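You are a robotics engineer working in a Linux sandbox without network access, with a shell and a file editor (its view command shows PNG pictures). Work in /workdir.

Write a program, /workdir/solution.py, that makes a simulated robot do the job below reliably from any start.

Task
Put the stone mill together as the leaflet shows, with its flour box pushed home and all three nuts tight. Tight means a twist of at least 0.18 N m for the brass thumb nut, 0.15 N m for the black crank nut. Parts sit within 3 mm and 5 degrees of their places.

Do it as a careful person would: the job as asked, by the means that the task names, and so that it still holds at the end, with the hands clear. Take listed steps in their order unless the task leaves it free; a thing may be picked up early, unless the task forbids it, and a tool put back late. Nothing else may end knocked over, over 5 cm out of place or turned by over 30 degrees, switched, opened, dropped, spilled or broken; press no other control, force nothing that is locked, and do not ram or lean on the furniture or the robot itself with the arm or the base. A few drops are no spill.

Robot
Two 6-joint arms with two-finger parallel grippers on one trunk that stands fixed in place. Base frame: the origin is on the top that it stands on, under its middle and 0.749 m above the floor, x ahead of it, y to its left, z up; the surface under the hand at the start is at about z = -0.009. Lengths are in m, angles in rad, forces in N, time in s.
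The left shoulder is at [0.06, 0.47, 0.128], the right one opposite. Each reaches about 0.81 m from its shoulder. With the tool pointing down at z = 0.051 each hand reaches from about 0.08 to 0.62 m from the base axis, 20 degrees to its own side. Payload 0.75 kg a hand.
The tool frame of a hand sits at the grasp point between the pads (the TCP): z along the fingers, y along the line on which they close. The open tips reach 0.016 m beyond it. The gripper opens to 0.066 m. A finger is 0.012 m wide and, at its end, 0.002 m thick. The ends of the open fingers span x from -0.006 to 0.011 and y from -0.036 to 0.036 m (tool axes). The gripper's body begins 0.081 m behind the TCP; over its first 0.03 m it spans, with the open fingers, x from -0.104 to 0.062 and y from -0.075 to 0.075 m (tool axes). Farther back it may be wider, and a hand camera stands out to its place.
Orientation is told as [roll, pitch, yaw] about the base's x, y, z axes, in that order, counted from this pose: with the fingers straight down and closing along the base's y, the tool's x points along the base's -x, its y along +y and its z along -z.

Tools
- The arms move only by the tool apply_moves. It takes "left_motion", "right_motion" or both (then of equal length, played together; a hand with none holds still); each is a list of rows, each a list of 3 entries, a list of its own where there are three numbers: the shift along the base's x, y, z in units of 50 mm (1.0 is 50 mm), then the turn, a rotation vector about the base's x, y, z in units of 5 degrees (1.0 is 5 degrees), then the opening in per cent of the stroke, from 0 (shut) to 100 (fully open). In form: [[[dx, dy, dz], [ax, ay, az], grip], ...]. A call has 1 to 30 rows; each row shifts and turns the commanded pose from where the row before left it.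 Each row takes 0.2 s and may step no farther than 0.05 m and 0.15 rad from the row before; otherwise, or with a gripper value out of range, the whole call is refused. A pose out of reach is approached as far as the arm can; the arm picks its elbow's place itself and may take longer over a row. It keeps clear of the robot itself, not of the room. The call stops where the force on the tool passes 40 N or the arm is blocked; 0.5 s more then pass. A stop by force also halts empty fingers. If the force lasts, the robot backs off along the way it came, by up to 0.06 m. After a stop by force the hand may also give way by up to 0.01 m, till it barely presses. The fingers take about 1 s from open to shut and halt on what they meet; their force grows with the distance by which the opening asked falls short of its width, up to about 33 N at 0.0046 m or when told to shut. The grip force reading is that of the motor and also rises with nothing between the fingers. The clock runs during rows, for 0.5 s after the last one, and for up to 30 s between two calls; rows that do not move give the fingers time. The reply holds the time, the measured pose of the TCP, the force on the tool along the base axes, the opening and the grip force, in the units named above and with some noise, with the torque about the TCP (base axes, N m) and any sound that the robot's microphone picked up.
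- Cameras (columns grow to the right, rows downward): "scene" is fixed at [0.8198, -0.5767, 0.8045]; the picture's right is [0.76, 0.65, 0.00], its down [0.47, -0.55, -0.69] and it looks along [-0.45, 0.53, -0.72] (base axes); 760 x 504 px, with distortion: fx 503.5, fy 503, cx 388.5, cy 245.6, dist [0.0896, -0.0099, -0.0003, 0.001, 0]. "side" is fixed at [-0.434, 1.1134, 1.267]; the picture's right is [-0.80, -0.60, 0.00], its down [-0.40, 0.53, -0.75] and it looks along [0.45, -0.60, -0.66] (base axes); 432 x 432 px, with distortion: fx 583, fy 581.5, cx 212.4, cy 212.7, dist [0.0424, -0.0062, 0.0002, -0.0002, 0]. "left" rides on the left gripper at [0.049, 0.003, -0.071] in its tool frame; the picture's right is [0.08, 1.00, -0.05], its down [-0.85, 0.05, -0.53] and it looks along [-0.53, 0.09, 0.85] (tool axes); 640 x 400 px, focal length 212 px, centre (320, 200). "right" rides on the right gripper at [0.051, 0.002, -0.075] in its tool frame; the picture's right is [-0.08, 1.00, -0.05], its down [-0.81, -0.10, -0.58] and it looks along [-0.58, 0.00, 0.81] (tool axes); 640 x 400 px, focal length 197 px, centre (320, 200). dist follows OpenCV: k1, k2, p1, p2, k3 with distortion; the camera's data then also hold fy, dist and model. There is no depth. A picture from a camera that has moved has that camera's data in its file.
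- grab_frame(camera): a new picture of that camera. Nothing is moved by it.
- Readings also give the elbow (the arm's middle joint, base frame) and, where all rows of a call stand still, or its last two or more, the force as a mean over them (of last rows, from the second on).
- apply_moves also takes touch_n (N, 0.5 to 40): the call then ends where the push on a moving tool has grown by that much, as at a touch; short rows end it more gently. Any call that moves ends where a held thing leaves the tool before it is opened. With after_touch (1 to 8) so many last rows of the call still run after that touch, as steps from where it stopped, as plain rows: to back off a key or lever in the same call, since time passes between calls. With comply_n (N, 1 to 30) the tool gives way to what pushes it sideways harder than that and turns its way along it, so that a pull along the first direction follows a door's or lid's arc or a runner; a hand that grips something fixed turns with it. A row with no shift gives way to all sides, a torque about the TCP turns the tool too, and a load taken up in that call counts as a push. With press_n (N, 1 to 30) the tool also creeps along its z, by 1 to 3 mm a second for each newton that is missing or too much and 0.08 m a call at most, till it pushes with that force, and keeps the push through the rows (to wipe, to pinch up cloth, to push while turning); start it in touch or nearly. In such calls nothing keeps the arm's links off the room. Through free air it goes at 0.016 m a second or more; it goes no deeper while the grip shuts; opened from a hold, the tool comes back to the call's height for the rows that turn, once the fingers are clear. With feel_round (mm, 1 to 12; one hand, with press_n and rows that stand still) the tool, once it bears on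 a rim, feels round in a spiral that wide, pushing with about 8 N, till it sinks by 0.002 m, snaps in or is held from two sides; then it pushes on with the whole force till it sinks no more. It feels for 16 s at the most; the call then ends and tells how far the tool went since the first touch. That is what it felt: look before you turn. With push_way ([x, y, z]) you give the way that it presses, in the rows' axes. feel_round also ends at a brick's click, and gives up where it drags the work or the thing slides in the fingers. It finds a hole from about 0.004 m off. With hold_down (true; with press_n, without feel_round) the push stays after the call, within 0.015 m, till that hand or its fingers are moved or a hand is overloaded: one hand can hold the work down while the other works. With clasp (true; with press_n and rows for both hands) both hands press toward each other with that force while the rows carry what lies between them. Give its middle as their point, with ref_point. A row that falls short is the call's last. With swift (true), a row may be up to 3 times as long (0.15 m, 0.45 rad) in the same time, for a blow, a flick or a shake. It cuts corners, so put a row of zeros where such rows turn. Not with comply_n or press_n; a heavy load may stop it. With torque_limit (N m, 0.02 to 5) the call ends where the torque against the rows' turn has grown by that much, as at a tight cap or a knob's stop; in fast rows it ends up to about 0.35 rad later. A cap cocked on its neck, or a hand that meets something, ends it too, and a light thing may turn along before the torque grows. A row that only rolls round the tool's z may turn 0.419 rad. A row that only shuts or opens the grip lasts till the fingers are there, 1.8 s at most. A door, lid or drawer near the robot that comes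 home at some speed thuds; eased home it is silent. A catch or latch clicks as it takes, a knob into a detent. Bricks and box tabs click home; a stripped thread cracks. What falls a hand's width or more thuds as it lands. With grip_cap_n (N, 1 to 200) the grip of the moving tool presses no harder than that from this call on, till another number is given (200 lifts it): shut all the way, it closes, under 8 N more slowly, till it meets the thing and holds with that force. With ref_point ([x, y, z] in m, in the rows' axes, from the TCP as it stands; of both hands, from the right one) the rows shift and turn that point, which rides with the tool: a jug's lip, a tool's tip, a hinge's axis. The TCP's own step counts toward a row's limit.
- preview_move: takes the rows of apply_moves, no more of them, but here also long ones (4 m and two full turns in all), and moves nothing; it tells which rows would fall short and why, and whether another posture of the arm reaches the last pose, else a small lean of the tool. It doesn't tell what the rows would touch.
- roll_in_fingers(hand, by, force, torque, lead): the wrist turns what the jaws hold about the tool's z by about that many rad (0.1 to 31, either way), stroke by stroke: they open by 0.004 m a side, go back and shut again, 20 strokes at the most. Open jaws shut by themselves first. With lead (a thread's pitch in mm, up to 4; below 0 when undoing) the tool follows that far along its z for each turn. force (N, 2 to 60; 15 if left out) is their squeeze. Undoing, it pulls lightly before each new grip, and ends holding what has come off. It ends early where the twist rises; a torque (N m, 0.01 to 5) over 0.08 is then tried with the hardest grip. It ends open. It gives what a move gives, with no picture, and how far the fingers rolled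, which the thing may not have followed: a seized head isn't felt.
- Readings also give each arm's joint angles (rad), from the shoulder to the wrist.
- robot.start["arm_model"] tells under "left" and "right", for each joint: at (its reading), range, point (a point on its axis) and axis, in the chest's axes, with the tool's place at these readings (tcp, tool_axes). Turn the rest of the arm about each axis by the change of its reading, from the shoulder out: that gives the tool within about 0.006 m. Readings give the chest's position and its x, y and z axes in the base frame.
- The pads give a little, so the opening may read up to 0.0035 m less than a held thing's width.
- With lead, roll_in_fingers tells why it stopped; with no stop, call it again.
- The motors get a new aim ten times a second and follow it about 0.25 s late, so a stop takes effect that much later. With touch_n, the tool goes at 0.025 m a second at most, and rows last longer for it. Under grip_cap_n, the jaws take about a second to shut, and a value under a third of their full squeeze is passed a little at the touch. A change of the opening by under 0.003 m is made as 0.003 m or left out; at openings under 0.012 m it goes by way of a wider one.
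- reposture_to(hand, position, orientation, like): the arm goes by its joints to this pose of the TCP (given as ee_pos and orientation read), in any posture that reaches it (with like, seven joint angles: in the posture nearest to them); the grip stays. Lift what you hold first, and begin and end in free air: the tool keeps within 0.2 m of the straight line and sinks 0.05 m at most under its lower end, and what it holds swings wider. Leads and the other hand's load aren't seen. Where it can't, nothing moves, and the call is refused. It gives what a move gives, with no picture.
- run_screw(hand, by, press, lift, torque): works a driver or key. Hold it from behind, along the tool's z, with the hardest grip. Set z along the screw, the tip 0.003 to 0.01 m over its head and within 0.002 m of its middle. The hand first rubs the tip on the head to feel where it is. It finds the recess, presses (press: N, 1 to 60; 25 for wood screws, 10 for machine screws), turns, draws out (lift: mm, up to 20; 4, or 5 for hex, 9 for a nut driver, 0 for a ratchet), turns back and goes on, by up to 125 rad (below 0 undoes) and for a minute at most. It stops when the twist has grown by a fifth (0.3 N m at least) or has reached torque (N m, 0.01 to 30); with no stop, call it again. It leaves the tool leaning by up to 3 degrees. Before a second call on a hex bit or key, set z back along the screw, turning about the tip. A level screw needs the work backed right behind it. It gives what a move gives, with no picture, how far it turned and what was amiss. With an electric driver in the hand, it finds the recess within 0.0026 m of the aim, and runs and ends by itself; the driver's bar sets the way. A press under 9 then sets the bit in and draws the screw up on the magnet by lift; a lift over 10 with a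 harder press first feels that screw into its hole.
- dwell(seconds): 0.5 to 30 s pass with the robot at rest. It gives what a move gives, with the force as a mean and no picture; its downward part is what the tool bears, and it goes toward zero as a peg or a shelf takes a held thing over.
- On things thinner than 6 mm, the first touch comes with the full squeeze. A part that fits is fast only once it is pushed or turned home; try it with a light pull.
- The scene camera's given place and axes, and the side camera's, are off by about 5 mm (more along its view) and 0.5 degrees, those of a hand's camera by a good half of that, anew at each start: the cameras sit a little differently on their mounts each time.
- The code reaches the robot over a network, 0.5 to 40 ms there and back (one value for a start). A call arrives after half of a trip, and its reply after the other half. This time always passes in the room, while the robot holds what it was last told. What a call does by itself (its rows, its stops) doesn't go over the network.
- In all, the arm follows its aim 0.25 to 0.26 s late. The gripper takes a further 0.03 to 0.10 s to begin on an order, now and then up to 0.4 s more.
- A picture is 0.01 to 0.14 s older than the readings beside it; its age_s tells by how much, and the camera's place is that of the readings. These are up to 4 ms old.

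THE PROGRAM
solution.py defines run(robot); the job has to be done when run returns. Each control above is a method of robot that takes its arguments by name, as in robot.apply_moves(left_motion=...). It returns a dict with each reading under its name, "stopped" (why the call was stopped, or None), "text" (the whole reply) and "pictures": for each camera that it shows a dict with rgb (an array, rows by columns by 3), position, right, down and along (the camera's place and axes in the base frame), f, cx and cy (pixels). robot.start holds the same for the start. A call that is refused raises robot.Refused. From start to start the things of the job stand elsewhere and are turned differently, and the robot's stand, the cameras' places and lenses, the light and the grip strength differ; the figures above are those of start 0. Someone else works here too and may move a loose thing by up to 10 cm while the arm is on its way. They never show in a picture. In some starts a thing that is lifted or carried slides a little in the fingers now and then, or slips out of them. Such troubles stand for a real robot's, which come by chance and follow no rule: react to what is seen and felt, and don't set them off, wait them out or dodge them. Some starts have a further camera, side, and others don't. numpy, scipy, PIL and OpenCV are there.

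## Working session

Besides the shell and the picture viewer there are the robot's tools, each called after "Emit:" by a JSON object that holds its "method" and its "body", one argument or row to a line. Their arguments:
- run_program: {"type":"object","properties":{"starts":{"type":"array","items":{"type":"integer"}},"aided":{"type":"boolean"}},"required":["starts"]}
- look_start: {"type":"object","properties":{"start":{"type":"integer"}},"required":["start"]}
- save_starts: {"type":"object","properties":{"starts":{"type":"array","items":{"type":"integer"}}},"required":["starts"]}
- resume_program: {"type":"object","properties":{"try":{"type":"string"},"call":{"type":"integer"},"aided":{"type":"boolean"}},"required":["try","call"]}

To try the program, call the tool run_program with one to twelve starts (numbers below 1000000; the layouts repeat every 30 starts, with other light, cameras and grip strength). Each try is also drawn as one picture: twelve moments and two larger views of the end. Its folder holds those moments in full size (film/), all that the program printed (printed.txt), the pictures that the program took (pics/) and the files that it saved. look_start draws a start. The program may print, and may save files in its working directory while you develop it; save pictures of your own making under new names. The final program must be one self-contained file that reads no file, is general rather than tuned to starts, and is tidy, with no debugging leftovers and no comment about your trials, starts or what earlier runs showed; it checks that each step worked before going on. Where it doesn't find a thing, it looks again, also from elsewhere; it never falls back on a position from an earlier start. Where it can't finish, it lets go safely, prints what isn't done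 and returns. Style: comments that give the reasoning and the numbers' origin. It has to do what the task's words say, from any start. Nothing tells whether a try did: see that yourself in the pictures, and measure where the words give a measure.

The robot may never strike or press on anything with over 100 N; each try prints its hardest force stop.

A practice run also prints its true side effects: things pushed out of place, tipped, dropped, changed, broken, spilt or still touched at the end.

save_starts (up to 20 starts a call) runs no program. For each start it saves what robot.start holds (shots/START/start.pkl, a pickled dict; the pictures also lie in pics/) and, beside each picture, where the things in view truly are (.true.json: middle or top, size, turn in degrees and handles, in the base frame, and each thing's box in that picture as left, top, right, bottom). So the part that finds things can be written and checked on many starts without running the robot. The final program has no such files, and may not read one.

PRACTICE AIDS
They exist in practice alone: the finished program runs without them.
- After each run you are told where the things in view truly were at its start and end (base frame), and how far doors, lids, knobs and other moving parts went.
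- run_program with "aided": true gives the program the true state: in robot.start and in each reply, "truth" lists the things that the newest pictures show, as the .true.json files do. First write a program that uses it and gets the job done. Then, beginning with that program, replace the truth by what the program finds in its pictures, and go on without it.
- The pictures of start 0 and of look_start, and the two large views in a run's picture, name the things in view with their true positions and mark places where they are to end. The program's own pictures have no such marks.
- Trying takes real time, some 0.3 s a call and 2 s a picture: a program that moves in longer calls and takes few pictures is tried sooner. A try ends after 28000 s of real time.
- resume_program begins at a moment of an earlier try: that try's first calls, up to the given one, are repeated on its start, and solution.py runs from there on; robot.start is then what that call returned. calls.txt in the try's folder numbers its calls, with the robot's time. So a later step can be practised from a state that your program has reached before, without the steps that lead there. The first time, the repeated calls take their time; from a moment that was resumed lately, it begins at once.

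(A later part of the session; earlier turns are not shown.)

```bash
cd /workdir && cat src/i_hands.py src/j_fit.py
```

```text
# ======================================================================================
# Taking, carrying and setting down
# ======================================================================================

class Hands(Planner):
    """Parts may be moved by someone else and may slip, so each is looked at just before it is
    taken, and again in the fingers."""

    def turned_to_holes(self, stone, views, others):
        """A stone is speckled all over, but its two small holes are evenly dark."""
        angles = np.arange(0, 360, 3) * DEG
        radius = abs(stone.shape.holes[1].middle[1])
        spots = np.c_[outline(disc(1.8, 0, radius), 8), np.full(8, stone.shape.high[2] - 0.5)]
        points = stone.to_world(apply(turn(2, angles), spots)).reshape(-1, 3)
        darkness = 0
        for view in views:
            bright = view.sample(view.project(points)).mean(1).reshape(-1, 8)
            bright = bright.mean(1) + bright.std(1)
            shown = view.shows(points, others).reshape(-1, 8).all(1)
            darkness += (shown * (1 - bright / np.median(bright))).reshape(2, -1).sum(0)
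        return stone.at(stone.pose @ turn(2, angles[np.argmax(darkness)]))

    def spot(self, part, views, reach):
        """Measure a part from close by, within reach of where it should be; None if it isn't
        there. A part that lies flat on the table is kept level."""
        others, guesses = self.others(part), [part.pose]
        yaws = (np.arange(0, 90, 15) * DEG if part.name == "spindle" and lean(part.pose) < 0.5
                else np.linspace(-8, 8, 5) * reach)
        found = search(views, part, spun(part, yaws), reach, others=others)
        guesses += [pose for _, pose in found[:4]]
        if part.name in STONES:  # their speckles mislead that search
            guesses += [*shift(*combinations(*[np.linspace(-0.5, 0.5, 5) * reach] * 2)) @ part.pose]
        flat = abs(np.sin(2 * lean(part.pose))) < 0.05 and part.pose[2, 3] < self.table + 0.03
        tilt = 0.003 if flat and part.name != "spindle" else 0.03
        leeway = [0.005, 0.005, 0.002, tilt, tilt, 0.1]
        fits = [fit_pose(views, [part.at(guess)], leeway, others) for guess in guesses]
        fit = max(fits, key=lambda fit: fit.support + 0.02 * (fit is fits[0]))
        if part.name in STONES and reach > 0.005:
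            fit = fit_pose(views, [self.turned_to_holes(part.at(fit.pose), views, others)], leeway,
                           others, (2, 1.3, 0.8))
        if fit.support > (0.4 if reach > 0.005 else 0.25):
            part.pose = fit.pose
            return fit

    def look_at(self, arm, point, count=2):
        """Close pictures of a point, from well apart."""
        self.park(self.other(arm))
        joints, distance, dip, bearing, _ = self.lookouts(arm, point, (0.13, 0.15, 0.18, 0.23),
                                                          (20, 35, 50, 70), range(-90, 91, 30), 10)
        views, costs = [], 15 * distance + np.abs(dip - 35 * DEG)
        for _ in range(count):
            chosen = self.go_to_best(arm, joints, costs + 0.3 * norm(joints - arm.joints))
            costs = costs + 2 * np.cos(bearing - bearing[chosen]) ** 2
            views.append(self.look(arm))
        return views

    def tell_way_up(self, part, views):
        """Measure a part that may have toppled, or may lean on something; False if it isn't
        there. Each edge that a guess foretells speaks for it if it is seen, and else against it."""
        def weigh(pose):
            seen = count = 0
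            for view in views:
                part.pose = pose
                edges = len(view.edges(part, self.others(part))[0])
                seen += edges * (self.spot(part, [view], 0.004) or Fit(pose)).support
                count += edges
            return seen - 0.33 * count, seen / (count + 20), pose

        def lying(middle, turns, reach):
            poses = [shift(*middle[:2], self.table) @ laid_down(part.name, part.scale, axes).pose
                     for axes in make_pose(turns[:, :3, :3], np.zeros(3))]
            return [pose for _, pose in search(views, part, poses, reach, 0.002, self.others(part))]

        def propped(pose):
            for step in (14 * DEG, 7 * DEG, 3.5 * DEG):
                x, y, z = combinations(*[[0, -step, step]] * 3)
                turns = turn(0, x) @ turn(1, y) @ turn(2, z) @ pose
                pose = lying(part.at(pose).middle, turns, 0.008)[0]
            return pose

        def around(axes):
            level = abs(axes[2, 2]) > 0.99
            yaws = np.radians(range(0, 360 // LOOKS[part.name] ** level - 9, 10))
            return lying(part.middle, turn(2, yaws) @ axes, max(part.radius / 2, 0.015))

        guesses = [around(model.pose) for model in ways_to_lie(part.name, part.scale)]
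        halfway = [around(turn(1, tilt * DEG)) for tilt in (45, 135) if LOOKS[part.name] == 24]
        found = [weigh(pose) for poses in guesses for pose in poses[:6]]
        if max(found, key=lambda item: item[0])[1] < 0.55:
            found += [weigh(propped(pose)) for poses in guesses + halfway for pose in poses[:2]]
        _, support, part.pose = max(found, key=lambda item: item[0])
        return support > 0.45

    def track_down(self, name, last):
        """Search the table in widening circles round the place where a part was last, and in the
        end all over again, in case it was moved meanwhile. The likeliest patches get a close
        look, unless the part is plain to see and can't topple."""
        def doubt(part):
            return 0.04 * sum(norm(place - part.middle) < 0.02 for place in self.mirages)

        def confirmed(part):
            arm = self.nearest(part.middle)
            return self.tell_way_up(part, self.look_at(arm, part.middle, 3))

        first, tried = [], []
        for radius, least, views in ((0.15, 0.06, first), (0.35, 0.02, first), (2, 0.004, first),
                                     (2, 0.004, [])):
            self.survey(views, 2.5, least, last, radius)
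            layers = self.carve(views)
            found = [(score - doubt(part), patch, part) for model in ways_to_lie(name, self.scale)
                     for score, patch, part
                     in self.guesses(model, layers, views, slice(6), last, radius + 0.05)]
            for score, patch, part in sorted(found, key=lambda item: -item[0] - item[1])[:6]:
                known = any(norm((part.middle - place)[:2]) < 0.025 for place in tried)
                if known or score + patch < 0.8:
                    continue
                self.loose.append(part)
                tried.append(part.middle)
                with contextlib.suppress(Trouble):  # a place that can't be looked at is left out
                    if (score > LIKELY + 0.04 and name not in TOPPLED) or confirmed(part):
                        return
                self.loose.remove(part)
        raise Stuck(f"the {name} is nowhere to be seen")

    def reach_for(self, part, plan, opening, measured=False):
        """Come down on a part, looking twice on the way: at the part, or at the mill if the
        part has just been measured there."""
        arm, expected = plan.arm, part.pose
        self.park(self.other(arm))
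        arm.local = np.eye(4)
        self.travel(arm, arm.solve(shift(*self.lift_way(part)) @ part.pose @ plan.grasp), opening)
        for reach, height in ((0.015, 0.022), (0.003, 0.016)):
            if measured:
                self.sight(arm)
            elif not self.spot(part, [self.look(arm)], reach):
                raise Moved(part)
            part.pose = most_like(expected, alike(part.name, part.pose))
            # The plan's room for fingers and joints covers no more than 15 mm or 0.2 rad.
            if norm(step_between(expected, part.pose) / ([0.015] * 3 + [0.2] * 3)) > 1:
                raise Trouble(f"the {part.name} lies otherwise than planned")
            arm.settle(shift(z=height) @ part.pose @ plan.grasp, 0.002 if reach > 0.005 else 0.0012)
        arm.settle(shift(z=0.003) @ part.pose @ plan.grasp, 0.002, 0.03)
        arm.settle(part.pose @ plan.grasp, 0.0012, 0.02)

    def drag(self, part, plan):
        """Draw a part over the table; it has to be found anew afterward."""
        arm = plan.arm
        self.reach_for(part, plan, 0)
        way = plan.goal[:3, 3] - part.pose[:3, 3]
        arm.move(shift(*way[:2], -0.001) @ arm.pose, 0.03, touching=True)
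        arm.move(shift(z=0.04) @ arm.pose, 0.05)
        part.pose = plan.goal
        raise Moved(part, "had to be dragged into reach")

    def grip(self, part, plan, measured=False):
        """Shut the fingers on a part; the opening tells whether they have got it."""
        arm = plan.arm
        self.reach_for(part, plan, plan.width + TAKE_SPARE, measured)
        arm.set_opening(0)
        amiss = abs(arm.opening + PAD_GIVE - plan.width)
        if amiss > 0.003 + 0.03 * plan.width or arm.opening < PAD_GIVE:
            arm.set_opening(plan.width + TAKE_SPARE)
            raise Moved(part)
        # The pads have pushed the part into their middle and square to themselves.
        slip = step_between(np.eye(4), inverse(arm.pose) @ part.pose @ plan.grasp)
        self.loose.remove(part)
        arm.held = part.at(nudged(np.eye(4), slip * [1, 0, 1, 0, 1, 0]) @ inverse(plan.grasp))

    def take(self, part, plan):
        arm = plan.arm
        self.grip(part, plan)
        arm.move(shift(*self.lift_way(part)) @ arm.pose, 0.06)
        self.check_hold(arm, self.look(arm))

    def check_hold(self, arm, view):
        """Measure how the part lies between the pads: it can slide and turn in their plane. The
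        greater a slip and the fewer the edges in sight, the more clearly it has to show."""
        held, to_tool = arm.held, arm.mount @ inverse(view.pose)
        own = View(view.picture, arm.mount, [view.blockers[0].at(np.eye(4))]
                   + [body.at(to_tool @ body.pose) for body in self.mill])
        points, along = own.edges(held, gap=3)
        if len(points) < 22:
            return Fit(held.pose)
        x, z, tilt = combinations(np.arange(-5, 6), np.arange(-8, 9), np.arange(-45, 46, 1.5))
        slips = shift(x * MM + PAD[0], 0, z * MM + PAD[2]) @ turn(1, tilt * DEG) @ shift(*-PAD)
        scores = np.hstack([own.move_scores(points, along, few)
                            for few in np.array_split(slips, 20)])
        size = norm(np.c_[x, z, tilt])
        fits = [fit_pose([own], [held.at(slips[np.argmax(scores - doubt * size)] @ held.pose)],
                         [0.002, 0.0005, 0.001, 0.02, 0.025, 0.02], pivot=PAD)
                for doubt in (1, 0.005, 0.001)]
        fit = max(fits, key=lambda fit: fit.support - fits.index(fit) * (0.02 + 1 / len(points)))
        held.pose = fit.pose
        return fit

    def sight(self, arm):
        """One picture shows both the mill and the held part."""
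        view = self.look(arm)
        carried = [arm.load] if arm.held else []
        correction = self.anchor(view, carried)
        if correction is not None:
            arm.local = correction @ arm.local
        if arm.held:
            self.check_hold(arm, view)
        return view

    def let_go(self, arm, way=0.04 * UP):
        """Open the fingers a little and draw them up; the part counts as loose again."""
        part = arm.load
        arm.set_opening(arm.opening + PAD_GIVE + DROP_SPARE)
        arm.held = None
        self.loose.append(part)
        arm.move(shift(*way) @ arm.pose, 0.06)
        return part

    def set_down(self, arm, goal):
        self.travel(arm, arm.solve(shift(z=0.04) @ goal @ inverse(arm.held.pose)))
        self.check_hold(arm, self.look(arm))
        for height, speed in ((0.007, 0.05), (0, 0.015)):
            arm.move(shift(z=height) @ goal @ inverse(arm.held.pose), speed, touching=not height)
        self.let_go(arm).pose = goal


# ======================================================================================
# Fitting the parts that are lowered into place
# ======================================================================================

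SAG = 6 * DEG  # of the crank on the spindle's square, till its nut holds it


class Fitter(Hands):
    """Heights here are those of a part's foot in the mill's frame, in mm."""

    def top_gate(self, seat):
        """The height of the highest thing that the part has to get over."""
        threaded = any(body.name == "spindle" for body in self.mill) and not any(seat.place[:2])
        return SPINDLE_TIP if threaded else seat.gates[0]

    def over_seat(self, seat, goal, height):
        """The part's pose at a height over its goal. Till the bridge is on the studs, the
        spindle leans in its bush, and what goes over it has to follow."""
        pose = shift(z=(height - seat.place[2]) * self.scale * MM) @ goal
        if seat.gates[0] > STUD_TIP and (seat.name != "bridge" or height > STUD_TIP + 6):
            spindle = self.named("spindle")
            pose[:2, 3] = spindle.to_world([0, 0, min(height, SPINDLE_TIP) - FOOT])[:2]
            if seat.name in ("runner", "crank"):
                pose = pose @ turn(2, wrap(heading(spindle.pose) - heading(pose), np.pi / 2))
        return pose

    def height(self, arm):
        return self.place_of(arm.load.pose)[2]

    def astray(self, arm, seat, goal):
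        """How far the held part's foot is beside its way down, in mm."""
        wanted = self.over_seat(seat, goal, self.height(arm))
        return norm((arm.load.pose - wanted)[:2, 3]) / MM

    def is_down(self, arm, seat, goal, catches):
        """Whether the held part can be let go. A nut stays on its thread only if it is within
        2.5 mm of it; what is measured alike time after time may be the measure's own error."""
        if not seat.screwed:
            return self.height(arm) < seat.rest + 3
        return (self.height(arm) < seat.rest - 0.3 + 0.6 * catches
                and self.astray(arm, seat, goal) < 2.5 + 0.2 * catches
                and lean(arm.load.pose) < 6 * DEG)

    def ease_down(self, arm, seat, goal):
        """Lower the held part to its rest; False if it sticks for good. The fits have about
        0.5 mm of play, the arm errs by as much and the hold gives way at about 8 N. So the part
        goes down wriggling, in steps that press with 5 N at most where it catches on a gate;
        there it is lifted clear and comes down a little aside. A nut feels round twice as wide,
        since it sinks by only 1.5 mm where it finds the thread and falls off where it doesn't."""
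        def tool(height):
            return shift(*aside) @ self.over_seat(seat, goal, height) @ inverse(arm.held.pose)

        aside, catches = np.zeros(2), 0
        end, wide = (seat.rest - 2, 2) if seat.screwed else (seat.rest, 1)
        # Parts that go on pins, studs or a square also twist by about their play, in degrees.
        twist = {"bed": 1, "runner": 2, "crank": 2, "casing": 0.4, "bridge": 0.4}.get(seat.name, 0)
        while catches < 10 and self.astray(arm, seat, goal) < 8:
            before = self.height(arm)
            ahead = [before - gate - 3 for gate in [*seat.gates, end] if gate < before + 4]
            free = min(ahead, default=0) > 5
            step = min(*ahead, 12) if free else 4 + 0.3 * catches
            arm.wriggle(tool(max(before - step, end - 3 / wide)), arm.held.pose[:3, 3],
                        0.0006 if free else 0.001 * wide, twist * (1 + catches / 3) * DEG,
                        6 if free else 12 * wide)
            caught = before - self.height(arm) < 1
            if self.height(arm) < (seat.rest + 2.5 if caught else end + 0.5):
                self.sight(arm)
                if self.is_down(arm, seat, goal, catches):
                    return True
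                caught |= seat.screwed
            if caught:
                past_gates = self.height(arm) < min(seat.gates[-1] - 3, end + 10)
                if catches and past_gates and not seat.screwed:
                    return True  # only the hand keeps it from sliding home
                catches += 1
                aside = 0.0004 * wide * catches ** 0.65 * turn(2, 2.4 * catches)[:2, 0]  # a spiral
                arm.move(tool(self.height(arm) + 4), 0.02, touching=True)
                self.sight(arm)
            elif free:
                aside = np.zeros(2)
        return False

    def inspect(self, point, arm=None):
        """Close pictures of a point on the mill, by the hand that is there unless one is named."""
        arm = arm or min(self.arms, key=lambda arm: norm(arm.pose[:3, 3] - point))
        views = self.look_at(arm, point)
        for view in views:
            self.anchor(view)
        return views

    def check_mill(self, views, carried=()):
        """The last two parts lie loose on the mill: where they should show, they have to."""
        for seat, part in list(self.seated.items())[:-3:-1]:
            if seat.gates and not seat.screwed:
                fit = fit_pose(views, [part], [0.001, 0.001, 0.002, 0.03, 0.03, 0.05],
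                               [*carried, *self.others(part)], (4, 2.5, 1.5, 0.8))
                if fit.count > 40 and fit.support < 0.25:
                    raise Moved(self.count_out(seat), "has left its seat")

    def measure_spindle(self, arm):
        """Find how it leans and how its squares are turned."""
        spindle = self.named("spindle")
        views, others = self.inspect(spindle.to_world([0, 0, 100]), arm), self.others(spindle)
        fits = [fit_pose(views, [spindle.at(spindle.pose @ turn(2, yaw * DEG))],
                         [0.0002, 0.0002, 0.001, 0.03, 0.03, 0.1], others, (6, 4, 2.5, 1.5, 0.8))
                for yaw in (0, -15, 15, -30, 30, 45)]
        spindle.pose = max(fits, key=lambda fit: fit.support + 0.02 * (fit is fits[0])).pose
        self.check_mill(views)

    def put_on(self, arm, seat, goal):
        """Lower the held part from over its seat and let it go there."""
        def tool(height):
            return self.over_seat(seat, goal, height) @ inverse(arm.held.pose)

        arm.move(tool(seat.gates[0] + 12), 0.05)
        self.sight(arm)
        arm.settle(tool(seat.gates[0] + 4), 0.001 if seat.screwed else 0.004, 0.03)
        return self.leave_in(arm, seat, goal)

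    def leave_in(self, arm, seat, goal):
        """Ease the held part down and let it go. One that sticks is let go only where it is
        threaded on, so that it can't fall off; else it is lifted away."""
        down = self.ease_down(arm, seat, goal)
        threaded = self.height(arm) <= seat.gates[0] - 6 and self.astray(arm, seat, goal) <= 6
        if not down and (seat.screwed or not threaded):
            self.shunned.append((arm, arm.joints))
            clear = self.over_seat(seat, goal, self.top_gate(seat) + 20)
            arm.move(clear @ inverse(arm.held.pose), 0.04, touching=True)
            raise Trouble(f"the {seat.name} doesn't go on")
        part = self.let_go(arm)
        self.check_seat(arm, part, seat)
        return part

    def measure_among(self, part, poses, views):
        """Fit a part that lies near one of the poses, most likely the first; give the support."""
        fits = [fit_pose(views, [part.at(pose)], [0.001, 0.001, 0.003, 0.05, 0.05, 0.05],
                         self.others(part), (4, 2.5, 1.5, 0.8)) for pose in poses]
        fit = max(fits, key=lambda fit: fit.support * fit.count / (fit.count + 10)
                  + 0.05 * (fit is fits[0]))
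        part.pose = fit.pose
        return fit.support * (fit.count > 30)

    def rests(self, part, seat):
        """Within the task's 3 mm and 5 degrees; a nut comes straight only as it is turned."""
        x, y, z = self.place_of(part.pose) - [*seat.place[:2], seat.rest]
        return (np.hypot(x, y) < 3.5 and abs(z) < 2.5 + seat.screwed
                and lean(part.pose) < (10 if seat.name == "crank" or seat.screwed else 4) * DEG)

    def nearest_goal(self, part, seat):
        return most_like(part.pose, alike(seat.name, self.in_mill(seat.place, seat.yaw)))

    def by_seat(self, part, seat):
        """Whether a part of the seat's kind is in it or over it."""
        x, y, z = self.place_of(part.pose) - seat.place
        return part.name == seat.name and np.hypot(x, y) < 25 and z > -10

    def seen_by_seat(self, part, seat):
        """Look closely for a part in its seat or caught above it, and measure it."""
        goal = self.nearest_goal(part, seat)
        home = self.over_seat(seat, goal, seat.rest)
        poses = [home @ turn(1, SAG * (seat.name == "crank")), part.pose]
        poses += [self.over_seat(seat, goal, z) for z in np.arange(seat.rest, seat.gates[0] + 3, 5)]
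        poses += [shift(z=0.006) @ home @ turn(0, tilt * DEG) for tilt in (-7, 7)]
        views = self.inspect(self.base.to_world([*seat.place[:2], seat.rest + 20]))
        return self.measure_among(part, poses, views) > 0.41

    def check_seat(self, arm, part, seat):
        """Measure a part that has just been let go: at a glance, else from close by."""
        home = self.over_seat(seat, self.nearest_goal(part, seat), seat.rest)
        poses = [home @ turn(1, SAG * (seat.name == "crank")), part.pose]
        if not (self.rests(part, seat) and self.measure_among(part, poses, [self.sight(arm)]) > 0.5
                and self.rests(part, seat)):
            part.pose = poses[1]
            if not self.seen_by_seat(part, seat):
                raise Moved(part)

    def see_home(self, part, seat):
        """Take hold again of a part that has stayed up, till it lies in its seat."""
        for _ in range(4):
            goal = self.nearest_goal(part, seat)
            if self.rests(part, seat):
                if seat.name not in ("hopper", *TURNING) and not seat.screwed:
                    part.pose = goal  # its seat leaves it less play than the pictures err by
                return self.count_in(part, seat)
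            plan = self.plan(part, goal[None], 0.01 * UP)
            if plan.arm is None:  # too cocked to be taken along its axis; the pads will right it
                part.pose = shift(*part.middle - part.at(goal).middle) @ goal
                plan = self.plan(part, goal[None], 0.01 * UP)
            if plan.arm is None:
                raise Moved(part, "is stuck above its seat")
            arm = plan.arm
            self.grip(part, plan, measured=True)
            self.shunned.append((arm, arm.joints))
            self.sight(arm)
            lifted = self.over_seat(seat, goal, self.height(arm) + 4) @ inverse(arm.held.pose)
            arm.move(lifted, 0.02, touching=True)
            self.sight(arm)
            part = self.leave_in(arm, seat, goal)
        raise Trouble(f"the {seat.name} is stuck above its seat")
```

```bash
cd /workdir && cat src/h_plans.py src/m_job.py
```

```text
# ======================================================================================
# Choosing the arm, the hold and, where one move won't do, a place to set a part down
# ======================================================================================

TAKE_SPARE, DROP_SPARE = 0.016, 0.010  # the fingers' opening beyond a part's width
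HOVER = 0.03                           # how far over its first gate a carried part arrives


@functools.cache
def hold_poses(shape, scale, hold, steepest):
    """A hold's tool poses in the part's frame, tilted about the pads by up to so many degrees."""
    about, slant, flip, tilt = np.radians(combinations(hold.turns, hold.slants, [0, 180],
                                                       range(-steepest, steepest + 1, 10)))
    size = scale * MM
    poses = (shift(hold.axis * size) @ turn(2, about) @ shift(*np.multiply(hold.point, size))
             @ turn(0, slant) @ turn(2, flip) @ turn(1, np.pi + tilt) @ shift(*-PAD))
    # Leaning fingers must not cut into a curved wall by more than the pads give.
    fingers = fingertip_shape(hold.width * scale).points[::6] * MM
    return [pose for pose in poses if shape.distance(apply(pose, fingers) / size).min() > -1.7]


def toppled(part):
    return lean(part.pose) > 45 * DEG


def grasps(part, holds=None):
    """All tool poses (in the part's frame) that hold it, with each one's width and cost. A part
    that lies flat may leave the fingertips less depth above the table."""
    steepest, backs = (160, (0, 3)) if toppled(part) else (70, (0,))
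    found = [(pose @ shift(z=-back * MM), hold.width * part.scale * MM, hold.cost + back / 3)
             for hold, back in itertools.product(holds or HOLDS[part.name], backs)
             for pose in hold_poses(part.shape, part.scale, hold, steepest)]
    return map(np.array, zip(*found))


def alike(name, pose):
    """All poses in which a part looks as it does in this one."""
    return pose @ turn(2, np.arange(LOOKS[name]) * 2 * np.pi / LOOKS[name])


def most_like(pose, poses):
    """The one of the poses that is turned most nearly like this one."""
    return poses[np.sum(poses[:, :3, :3] * pose[:3, :3], (1, 2)).argmax()]


def ways_to_set_down(part):
    """Upright; a toppled part also on the side that is most nearly down already."""
    models = ways_to_lie(part.name, part.scale)
    sides = [model.at(pose) for model in models for pose in alike(part.name, model.pose)
             if toppled(part) and abs(lean(pose) - 90 * DEG) < 10 * DEG]
    sides.sort(key=lambda side: -side.pose[2, :3] @ part.pose[2, :3])
    return [model for model in models if not toppled(model)] + sides[:1]


def leaning(tools):
    """The cost of a tool's lean, steep beyond 60 degrees, and of that of the camera's sight of
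    the fingertips: from the side, it can't tell well how far off a held part is."""
    tool, sight = np.pi - lean(tools), np.pi - lean(tools @ turn(1, -27 * DEG))
    return tool ** 2 + tool ** 8 + (sight / 1.25) ** 8


class Plan:
    """An arm, its tool's pose in a part's frame, the width held, and where the part is to go."""

    def __init__(self, cost=np.inf, arm=None, grasp=None, width=None, goal=None):
        self.cost, self.arm, self.grasp, self.width, self.goal = cost, arm, grasp, width, goal


class Planner(Surveyor):
    """Costs are on one scale: an easy move costs about 2, and each drawback (a joint at its
    limit, a full reach, no room to spare, a posture that has just failed) adds up to 2."""

    def in_mill(self, place, yaw=0.0):
        """The pose for a place in the mill's frame and mm."""
        return self.base.pose @ shift(*np.multiply(place, self.scale * MM)) @ turn(2, yaw)

    def strain(self, arm, tools, way):
        """What it costs to work at tool poses and along a way from them: infinite out of reach;
        high for a leaning tool, a joint near its limit or a long reach (a soft, sticky arm)."""
        joints = arm.solve(tools)
        least = np.minimum(slack(joints), slack(arm.solve(shift(*way) @ tools)))
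        cost = leaning(tools) + 2 * loads(joints)[0] + 2 * np.exp(-np.abs(least) / 0.12)
        for bad in (bad for side, bad in self.shunned if side is arm):
            cost += 2 * np.exp(-norm((joints - bad) * [2, 2, 2, 2, 2, 1]) ** 2)
        return np.where(least > 0.03, cost, np.inf)

    def effort(self, arm, tools, openings, way, ignore, other=()):
        """The strain, and more where the open gripper has little room beside other things."""
        cost = self.strain(arm, tools, way)
        openings = np.broadcast_to(np.minimum(openings, STROKE), cost.shape)
        along = np.arange(0.003, norm(way), 0.03)
        for opening, gone in itertools.product(np.unique(openings), along):
            chosen = np.isfinite(cost) & (openings == opening)
            if chosen.any():
                poses, back = np.unique(tools[chosen].round(5), axis=0, return_inverse=True)
                room = self.room(arm, arm.solve(shift(*gone * unit(way)) @ poses), opening,
                                 ignore=ignore, floor=0.003, other=other)[back.ravel()]
                spread = 0.005 if gone < 0.01 else 0.008
                cost[chosen] += np.where(room > 0.002, 2 * np.exp(-np.abs(room) / spread), np.inf)
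        return cost

    def lift_way(self, part):
        """The spindle has to come out of its block first."""
        return UP * (0.06 if part.name == "spindle" else 0.045)

    def plan(self, part, goals, way, now=None, holds=None):
        """The cheapest way to bring a part (from the pose now) to one of the goals in one move."""
        holds, widths, extra = grasps(part, holds)
        now, best = part.pose if now is None else now, Plan()
        for arm in self.arms:
            take = self.effort(arm, now @ holds, widths + TAKE_SPARE, self.lift_way(part), [part])
            able = np.flatnonzero(np.isfinite(take))
            if len(able):
                cost = (extra + take / 2)[able] + self.effort(
                    arm, goals[:, None] @ holds[able], widths[able] + DROP_SPARE, way, [part])
                goal, k = np.unravel_index(cost.argmin(), cost.shape)
                if cost.min() < best.cost:
                    best = Plan(cost.min(), arm, holds[able[k]], widths[able[k]], goals[goal])
        return best

    def lane(self):
        """The room that the box needs in front of the mill."""
        return Body("lane", LANE, self.base.pose, self.scale)

    def free_places(self, part, model, shy_of=()):
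        """Poses on the table between the arms for a part that lies like the model: two fingers'
        width from all else, and a hand's width more from the things that it is shy of."""
        x, y, z = combinations(np.arange(0.12, 0.55, 0.035), np.arange(-0.42, 0.43, 0.035),
                               [self.table + 0.005])
        room = np.min([body.distance(np.c_[x, y, z]) - 0.02 * (body is self.base)
                       - 0.09 * (body in shy_of) for body in [*self.others(part), self.lane()]], 0)
        free = room > norm(model.to_world(model.shape.corners)[:, :2]).max() + 0.025
        looks = 1 if toppled(model) else LOOKS[part.name]
        yaws = np.radians(range(0, 360 // looks, 15 if looks > 1 else 20))
        places = shift(x[free], y[free], self.table)[:, None] @ turn(2, yaws) @ model.pose
        return places.reshape(-1, 4, 4)

    def plan_by_table(self, part, goals, way, shy_of=()):
        """A move to a free place from which the goals are reached; its cost is that of both.
        A toppled part is stood up there, or laid on its side in a handier direction."""
        holds, widths, extra = grasps(part)
        lift, best = self.lift_way(part), Plan()
        takes = [self.effort(arm, part.pose @ holds, widths + TAKE_SPARE, lift, [part]) / 2
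                 for arm in self.arms]
        puts = [extra + self.effort(arm, goals[:, None] @ holds, widths + DROP_SPARE, way,
                                    [part]).min(0) for arm in self.arms]

        def roughly(places, other_ends):
            """For each place, the cost of a move that has one end there."""
            costs = []
            for arm, known in zip(self.arms, other_ends):
                few = np.argsort(known + leaning(places[0] @ holds) / 2)[:40]
                costs.append(known[few] + self.strain(arm, places[:, None] @ holds[few], lift) / 2)
            return np.min(costs, (0, 2))

        for model in ways_to_set_down(part):
            places = self.free_places(part, model, shy_of)
            if not len(places):
                continue
            rough = roughly(places, takes) + roughly(places, puts)
            for _ in range(12):
                if rough.min() >= best.cost - 1:
                    break
                place = places[rough.argmin()]
                rough[norm(places[:, :3, 3] - place[:3, 3]) < 0.05] = np.inf
                first = self.plan(part, alike(part.name, place), lift)
                first.cost = first.cost / 2 + self.plan(part, goals, way, place).cost
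                best = min(best, first, key=lambda plan: plan.cost)
        return best

    def hooks(self, part, way):
        """Points at which the shut fingertips can drag a part that way, with their costs: 3 mm
        deep in a flat part's holes, or else just over the table behind the part."""
        top = part.shape.high[2]
        holes = [part.to_world([*hole.middle[:2], top - 3]) for hole in part.shape.holes]
        behind = part.middle - np.outer(np.arange(0, 0.12, 0.002), unit(way))
        behind = [behind[np.argmax(part.distance(behind) > gap)] for gap in (0.01, 0.03)]
        return ([(point, 0) for point in holes if top < 20 and not toppled(part)]
                + [(np.r_[point[:2], self.table + 0.002], 3) for point in behind])

    def plan_drag(self, part):
        """Where to hook a part, and where to drag it: nearer to the shoulder and into the open."""
        best, cramped = Plan(), min(gap_to(self.others(part), part) - 0.002, 0.01)
        about, tilt = np.radians(combinations(range(0, 360, 15), range(-65, 66, 10)))
        lowest = shift(-PAD[0] + 0.0049 * np.sign(tilt), 0, -0.016)  # the tips' lower corner
        for way in 0.07 * turn(2, np.arange(0, 360, 30) * DEG)[:, :3, 0]:
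            gaps = [gap_to(self.others(part), part.at(shift(*share * way) @ part.pose))
                    for share in (0.3, 0.6, 1)]
            hooks = self.hooks(part, way) if min(gaps) > cramped else []
            for (point, cost), arm in itertools.product(hooks, self.arms):
                tools = shift(*point) @ turn(2, about) @ turn(1, np.pi + tilt) @ lowest
                tips = apply(tools, gripper_balls(0)[:, :3])
                clear = np.all(part.distance(tips) > gripper_balls(0)[:, 3] - 0.003 * (not cost), 1)
                costs = np.where(clear, self.effort(arm, tools, 0, way, [part]), np.inf)
                farther = way @ unit(part.middle - arm.shoulder)
                costs += cost + 30 * farther - 40 * min(gaps[-1], 0.04)
                if costs.min() < best.cost:
                    best = Plan(costs.min(), arm, inverse(part.pose) @ tools[costs.argmin()], 0,
                                shift(*way) @ part.pose)
        return best


# ======================================================================================
# The job
# ======================================================================================

AWKWARD = 5    # the cost from which it pays to look for a way by a place on the table
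PATIENCE = 12  # mishaps in one step, after which the job is given up
MISHAPS = Trouble, ValueError  # the latter ends a fit or a plan that has nothing to go by


class Job(Screwer):
    """The leaflet's steps in their order. A step that goes wrong is begun again."""

    def __init__(self, robot):
        super().__init__(robot)
        self.lost = None     # after the first look round: the parts that have to be looked for
        self.carried = None  # the plan for the part that is on the way to its seat

    def get_bearings(self):
        """Find the leaflet's stand and the base, calibrate, then find the loose parts."""
        views, self.unseen = [], TALLEST
        for arm in self.arms:
            for swing in (1.0, 1.8, 0.2):  # folded up like this, the arms pass over everything
                self.travel(arm, PARKED + np.eye(6)[0] * swing * arm.mirror)
                views.append(self.look(arm))
            self.park(arm)
        fixed = self.fixed_views()
        self.loose = self.fit_leaflet(views + fixed, self.leaflet_places(views + fixed), (12, 8, 6))
        for base in self.find_base(fixed)[:2] or self.find_base(views)[:2]:
            if views := self.calibrate(base):
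                break
        else:
            raise Stuck("the mill's base is nowhere to be seen")
        rough = [leaflet.pose for leaflet in self.loose] or self.leaflet_places(views)
        self.loose = self.fit_leaflet(views, rough, (10, 6, 4, 2)) or self.loose
        names = ["block"] + [seat.name for seat in SEATS if seat.name != "spindle"]
        missing = self.take_stock(names, views)
        if "block" in missing:
            missing.append("spindle")
        else:
            self.loose.append(self.spindle_in_block())
        self.lost = [laid_down(name, self.scale) for name in missing]

    def spindle_in_block(self):
        pose = self.named("block").pose @ shift(z=4 * self.scale * MM)
        return Body("spindle", SHAPES["spindle"], pose, self.scale)

    def goals(self, name):
        """The poses to which the next part of that name is carried, and the way it comes by."""
        seat = next(seat for seat in self.todo if seat.name == name)
        if name == "box":
            return self.box_pose(BOX_OUT)[None], -0.075 * self.base.pose[:3, 0]
        rise = (self.top_gate(seat) - seat.place[2]) * self.scale * MM + HOVER
        goals = alike(name, self.in_mill(seat.place, seat.yaw))
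        if name in ("runner", "crank") and seat is self.todo[0]:
            # They go on as the spindle's square stands; near the diagonal, either way will do.
            goals = np.array([self.over_seat(seat, goal @ turn(2, bias), seat.place[2])
                              for goal in goals for bias in (-15 * DEG, 15 * DEG)])
        return goals, rise * UP

    def movable(self):
        """The loose parts that can be set down elsewhere; the spindle doesn't stand by itself."""
        return [part for part in self.loose
                if part.name in HOLDS and (part.name != "spindle" or toppled(part))]

    def shift_aside(self, part, dearest=np.inf, shy_of=()):
        """Move a part to a free and handy place, if there is a plan that costs less than that."""
        plan = self.plan_by_table(part, *self.goals(part.name), shy_of)
        if plan.cost < dearest:
            self.take(part, plan)
            self.set_down(plan.arm, plan.goal)
        return plan.cost < dearest

    def make_room(self, part):
        """No hand gets at the part: shift a close neighbour, or else drag the part itself."""
        for other in sorted(self.movable(), key=lambda other: gap_to([other], part)):
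            if (other is not part and gap_to([other], part) < 0.07
                    and self.shift_aside(other, shy_of=[part])):
                return
        plan = self.plan_drag(part)
        if plan.arm is None:
            raise Stuck(f"no hand can get at the {part.name}")
        self.drag(part, plan)

    def in_the_way(self, part):
        """Whether a part lies in the box's lane, or where the growing mill would shut it in."""
        in_lane = gap_to([self.lane()], part) < 0
        if in_lane or gap_to(self.mill, part) > 0.08:
            return in_lane
        earlier = itertools.takewhile(lambda seat: seat.name != part.name, SEATS)
        built = [Body(seat.name, SHAPES[seat.name], self.in_mill(seat.place, seat.yaw), self.scale)
                 for seat in earlier]
        holds, widths, extra = grasps(part)
        now, later = (min(np.min(extra + self.effort(arm, part.pose @ holds, widths + TAKE_SPARE,
                                                     self.lift_way(part), [part], others))
                          for arm in self.arms) for others in ([], built))
        return later > now + 2

    def fetch(self, name):
        """Take up a part in a hold that suits its seat, by way of the table if need be."""
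        self.carried, unmeasured = None, name in ("runner", "bridge", "crank")
        for _ in range(7):
            plan, part = min(((self.plan(part, *self.goals(name)), part) for part in self.loose
                              if part.name == name), key=lambda found: found[0].cost)
            if unmeasured:
                self.measure_spindle(plan.arm)
                unmeasured = False
            elif (plan.cost > AWKWARD and part in self.movable()
                  and self.shift_aside(part, plan.cost - 0.5)):
                continue
            elif plan.arm is None:
                self.make_room(part)
            else:
                self.carried = plan
                return self.take(part, plan)
        raise Stuck(f"no hand can bring the {name} to its seat")

    def put_box_in(self):
        """Clear the box's lane and the mill's surroundings first, while the mill is still low."""
        if not self.entered(self.named("box")):
            for part in self.movable():
                if part.name != "box" and self.in_the_way(part):
                    self.shift_aside(part)
            self.fetch("box")
            self.slide_in(self.carried.arm)
        self.push_home(self.named("box"))

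    def bring_over(self, seat):
        """Carry the held part over its seat. If it has turned in the fingers, the arm needs
        another way to hold it there."""
        def turned():
            return norm(step_between(inverse(plan.grasp), arm.held.pose)[3:]) > 8 * DEG

        plan, arm = self.carried, self.carried.arm
        goals, way = self.goals(seat.name)
        for _ in range(3):
            if turned():
                plan.grasp = inverse(arm.held.pose)
                costs = self.effort(arm, goals @ plan.grasp, plan.width + DROP_SPARE, way, [])
                plan.goal = goals[costs.argmin()]
                if not np.isfinite(costs.min()):
                    self.carried = None
                    raise Trouble(f"the {seat.name} has turned too far in the fingers")
            above = shift(z=HOVER) @ self.over_seat(seat, plan.goal, self.top_gate(seat))
            self.travel(arm, arm.solve(above @ inverse(arm.held.pose)))
            self.check_mill([self.sight(arm)], [arm.load])
            if not turned():
                break

    def put_in(self, seat):
        """After a mishap, the part may be at its seat or in a hand already."""
        part = next((part for part in self.loose if self.by_seat(part, seat)), None)
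        if part is None:
            if not any(arm.held for arm in self.arms):
                self.fetch(seat.name)
            self.bring_over(seat)
            part = self.put_on(self.carried.arm, seat, self.carried.goal)
        self.see_home(part, seat)

    def look_for(self, part, seat):
        """Find a lost part: by its seat if it was over that, the spindle in its block, else
        on the table."""
        last = part.middle * [1, 1, 0]
        if (self.entered(part) and self.seen_in_base(part) if part.name == "box"
                else self.by_seat(part, seat) and self.seen_by_seat(part, seat)):
            return self.loose.append(part)
        if part.name == "spindle":
            part, arm = self.spindle_in_block(), self.nearest(self.named("block").middle)
            self.loose.append(part)  # for the arm to keep clear of
            try:
                views = self.look_at(arm, part.middle, 1)
            finally:
                self.loose.remove(part)
            if self.spot(part, views, 0.015):
                return self.loose.append(part)
        self.track_down(part.name, last)

    def miss(self, part):
        """Note that a part isn't where it was; the spindle may have gone with its block."""
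        with_block = part.name == "spindle" and part in self.loose
        for body in [self.named("block"), part] if with_block else [part]:
            self.lost.append(body)
            if body in self.loose:
                self.loose.remove(body)
                self.mirages.append(body.middle)

    def recover(self, seat):
        """Get back to knowing where everything is, and to empty hands but for the spindle."""
        for arm in self.arms:
            if arm.held and not (arm.held.name == seat.name == "spindle" and self.carried):
                self.put_away(arm)
        while self.lost:
            self.unseen = TALLEST if self.lost[0].name == "block" else 0.03
            self.look_for(self.lost[0], seat)
            self.lost.pop(0)
        self.unseen = 0.0

    def put_away(self, arm):
        """Set a held part down at the handiest free place, the spindle in its block. If the hold
        doesn't allow that, it is lowered to the table as it hangs."""
        part = arm.load
        hanging = laid_down(part.name, part.scale, make_pose(part.pose[:3, :3], np.zeros(3)))
        choices = [self.free_places(part, model) for model in ways_to_set_down(part) + [hanging]]
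        if part.name == "spindle":
            choices.insert(0, [self.spindle_in_block().pose])
        for places in choices:
            places = np.reshape([alike(part.name, place) for place in places], (-1, 4, 4))
            tools = places @ inverse(arm.held.pose)
            costs = self.strain(arm, tools, 0.05 * UP) + 5 * norm(tools[:, :3, 3] - arm.pose[:3, 3])
            few = np.argsort(costs)[:300]
            costs = self.effort(arm, tools[few], arm.opening + DROP_SPARE, 0.05 * UP, [])
            if np.isfinite(costs).any():
                return self.set_down(arm, places[few[costs.argmin()]])
        raise Stuck(f"there is no place for the {part.name}")

    def do_step(self, seat):
        if self.lost is None:
            self.get_bearings()
        self.recover(seat)
        if seat.name == "box":
            self.put_box_in()
        elif seat not in self.seated:
            self.put_in(seat)
        if seat.screwed:
            self.tighten_in_turn(seat)
        elif seat.name == "crank":
            self.bring_crank_round()

    def withdraw(self):
        """Set down what is held and take both hands clear, the upper one first."""
        for arm in sorted(self.arms, key=lambda arm: -arm.pose[2, 3]):
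            for _ in range(3):
                with contextlib.suppress(Stuck, self.robot.Refused, *MISHAPS):
                    if arm.held:
                        self.put_away(arm)
                    self.park(arm)
                    break
            else:
                print(f"The {arm.side} hand couldn't be taken clear.")

    def work(self):
        failures = collections.Counter()
        try:
            while self.todo:
                seat = self.todo[0]
                try:
                    self.do_step(seat)
                    self.todo.remove(seat)
                    self.shunned = []
                except MISHAPS as trouble:
                    print(f"At the {seat.name}: {trouble}.")
                    if isinstance(trouble, Moved):
                        self.miss(trouble.part)
                    failures[seat] += 1
                    if failures[seat] > 2:  # the same way again would only fail again
                        self.shunned += [(arm, arm.joints) for arm in self.arms]
                    if failures[seat] == PATIENCE:
                        raise Stuck(f"the {seat.name} has failed {PATIENCE} times") from trouble
            print("The mill is put together.")
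        except (Stuck, self.robot.Refused) as reason:
            left = ", ".join(seat.name for seat in self.todo)
            print(f"Stopped, since {reason}. Not done: {left}.")
        finally:
            self.withdraw()


def run(robot):
    Job(robot).work()
```

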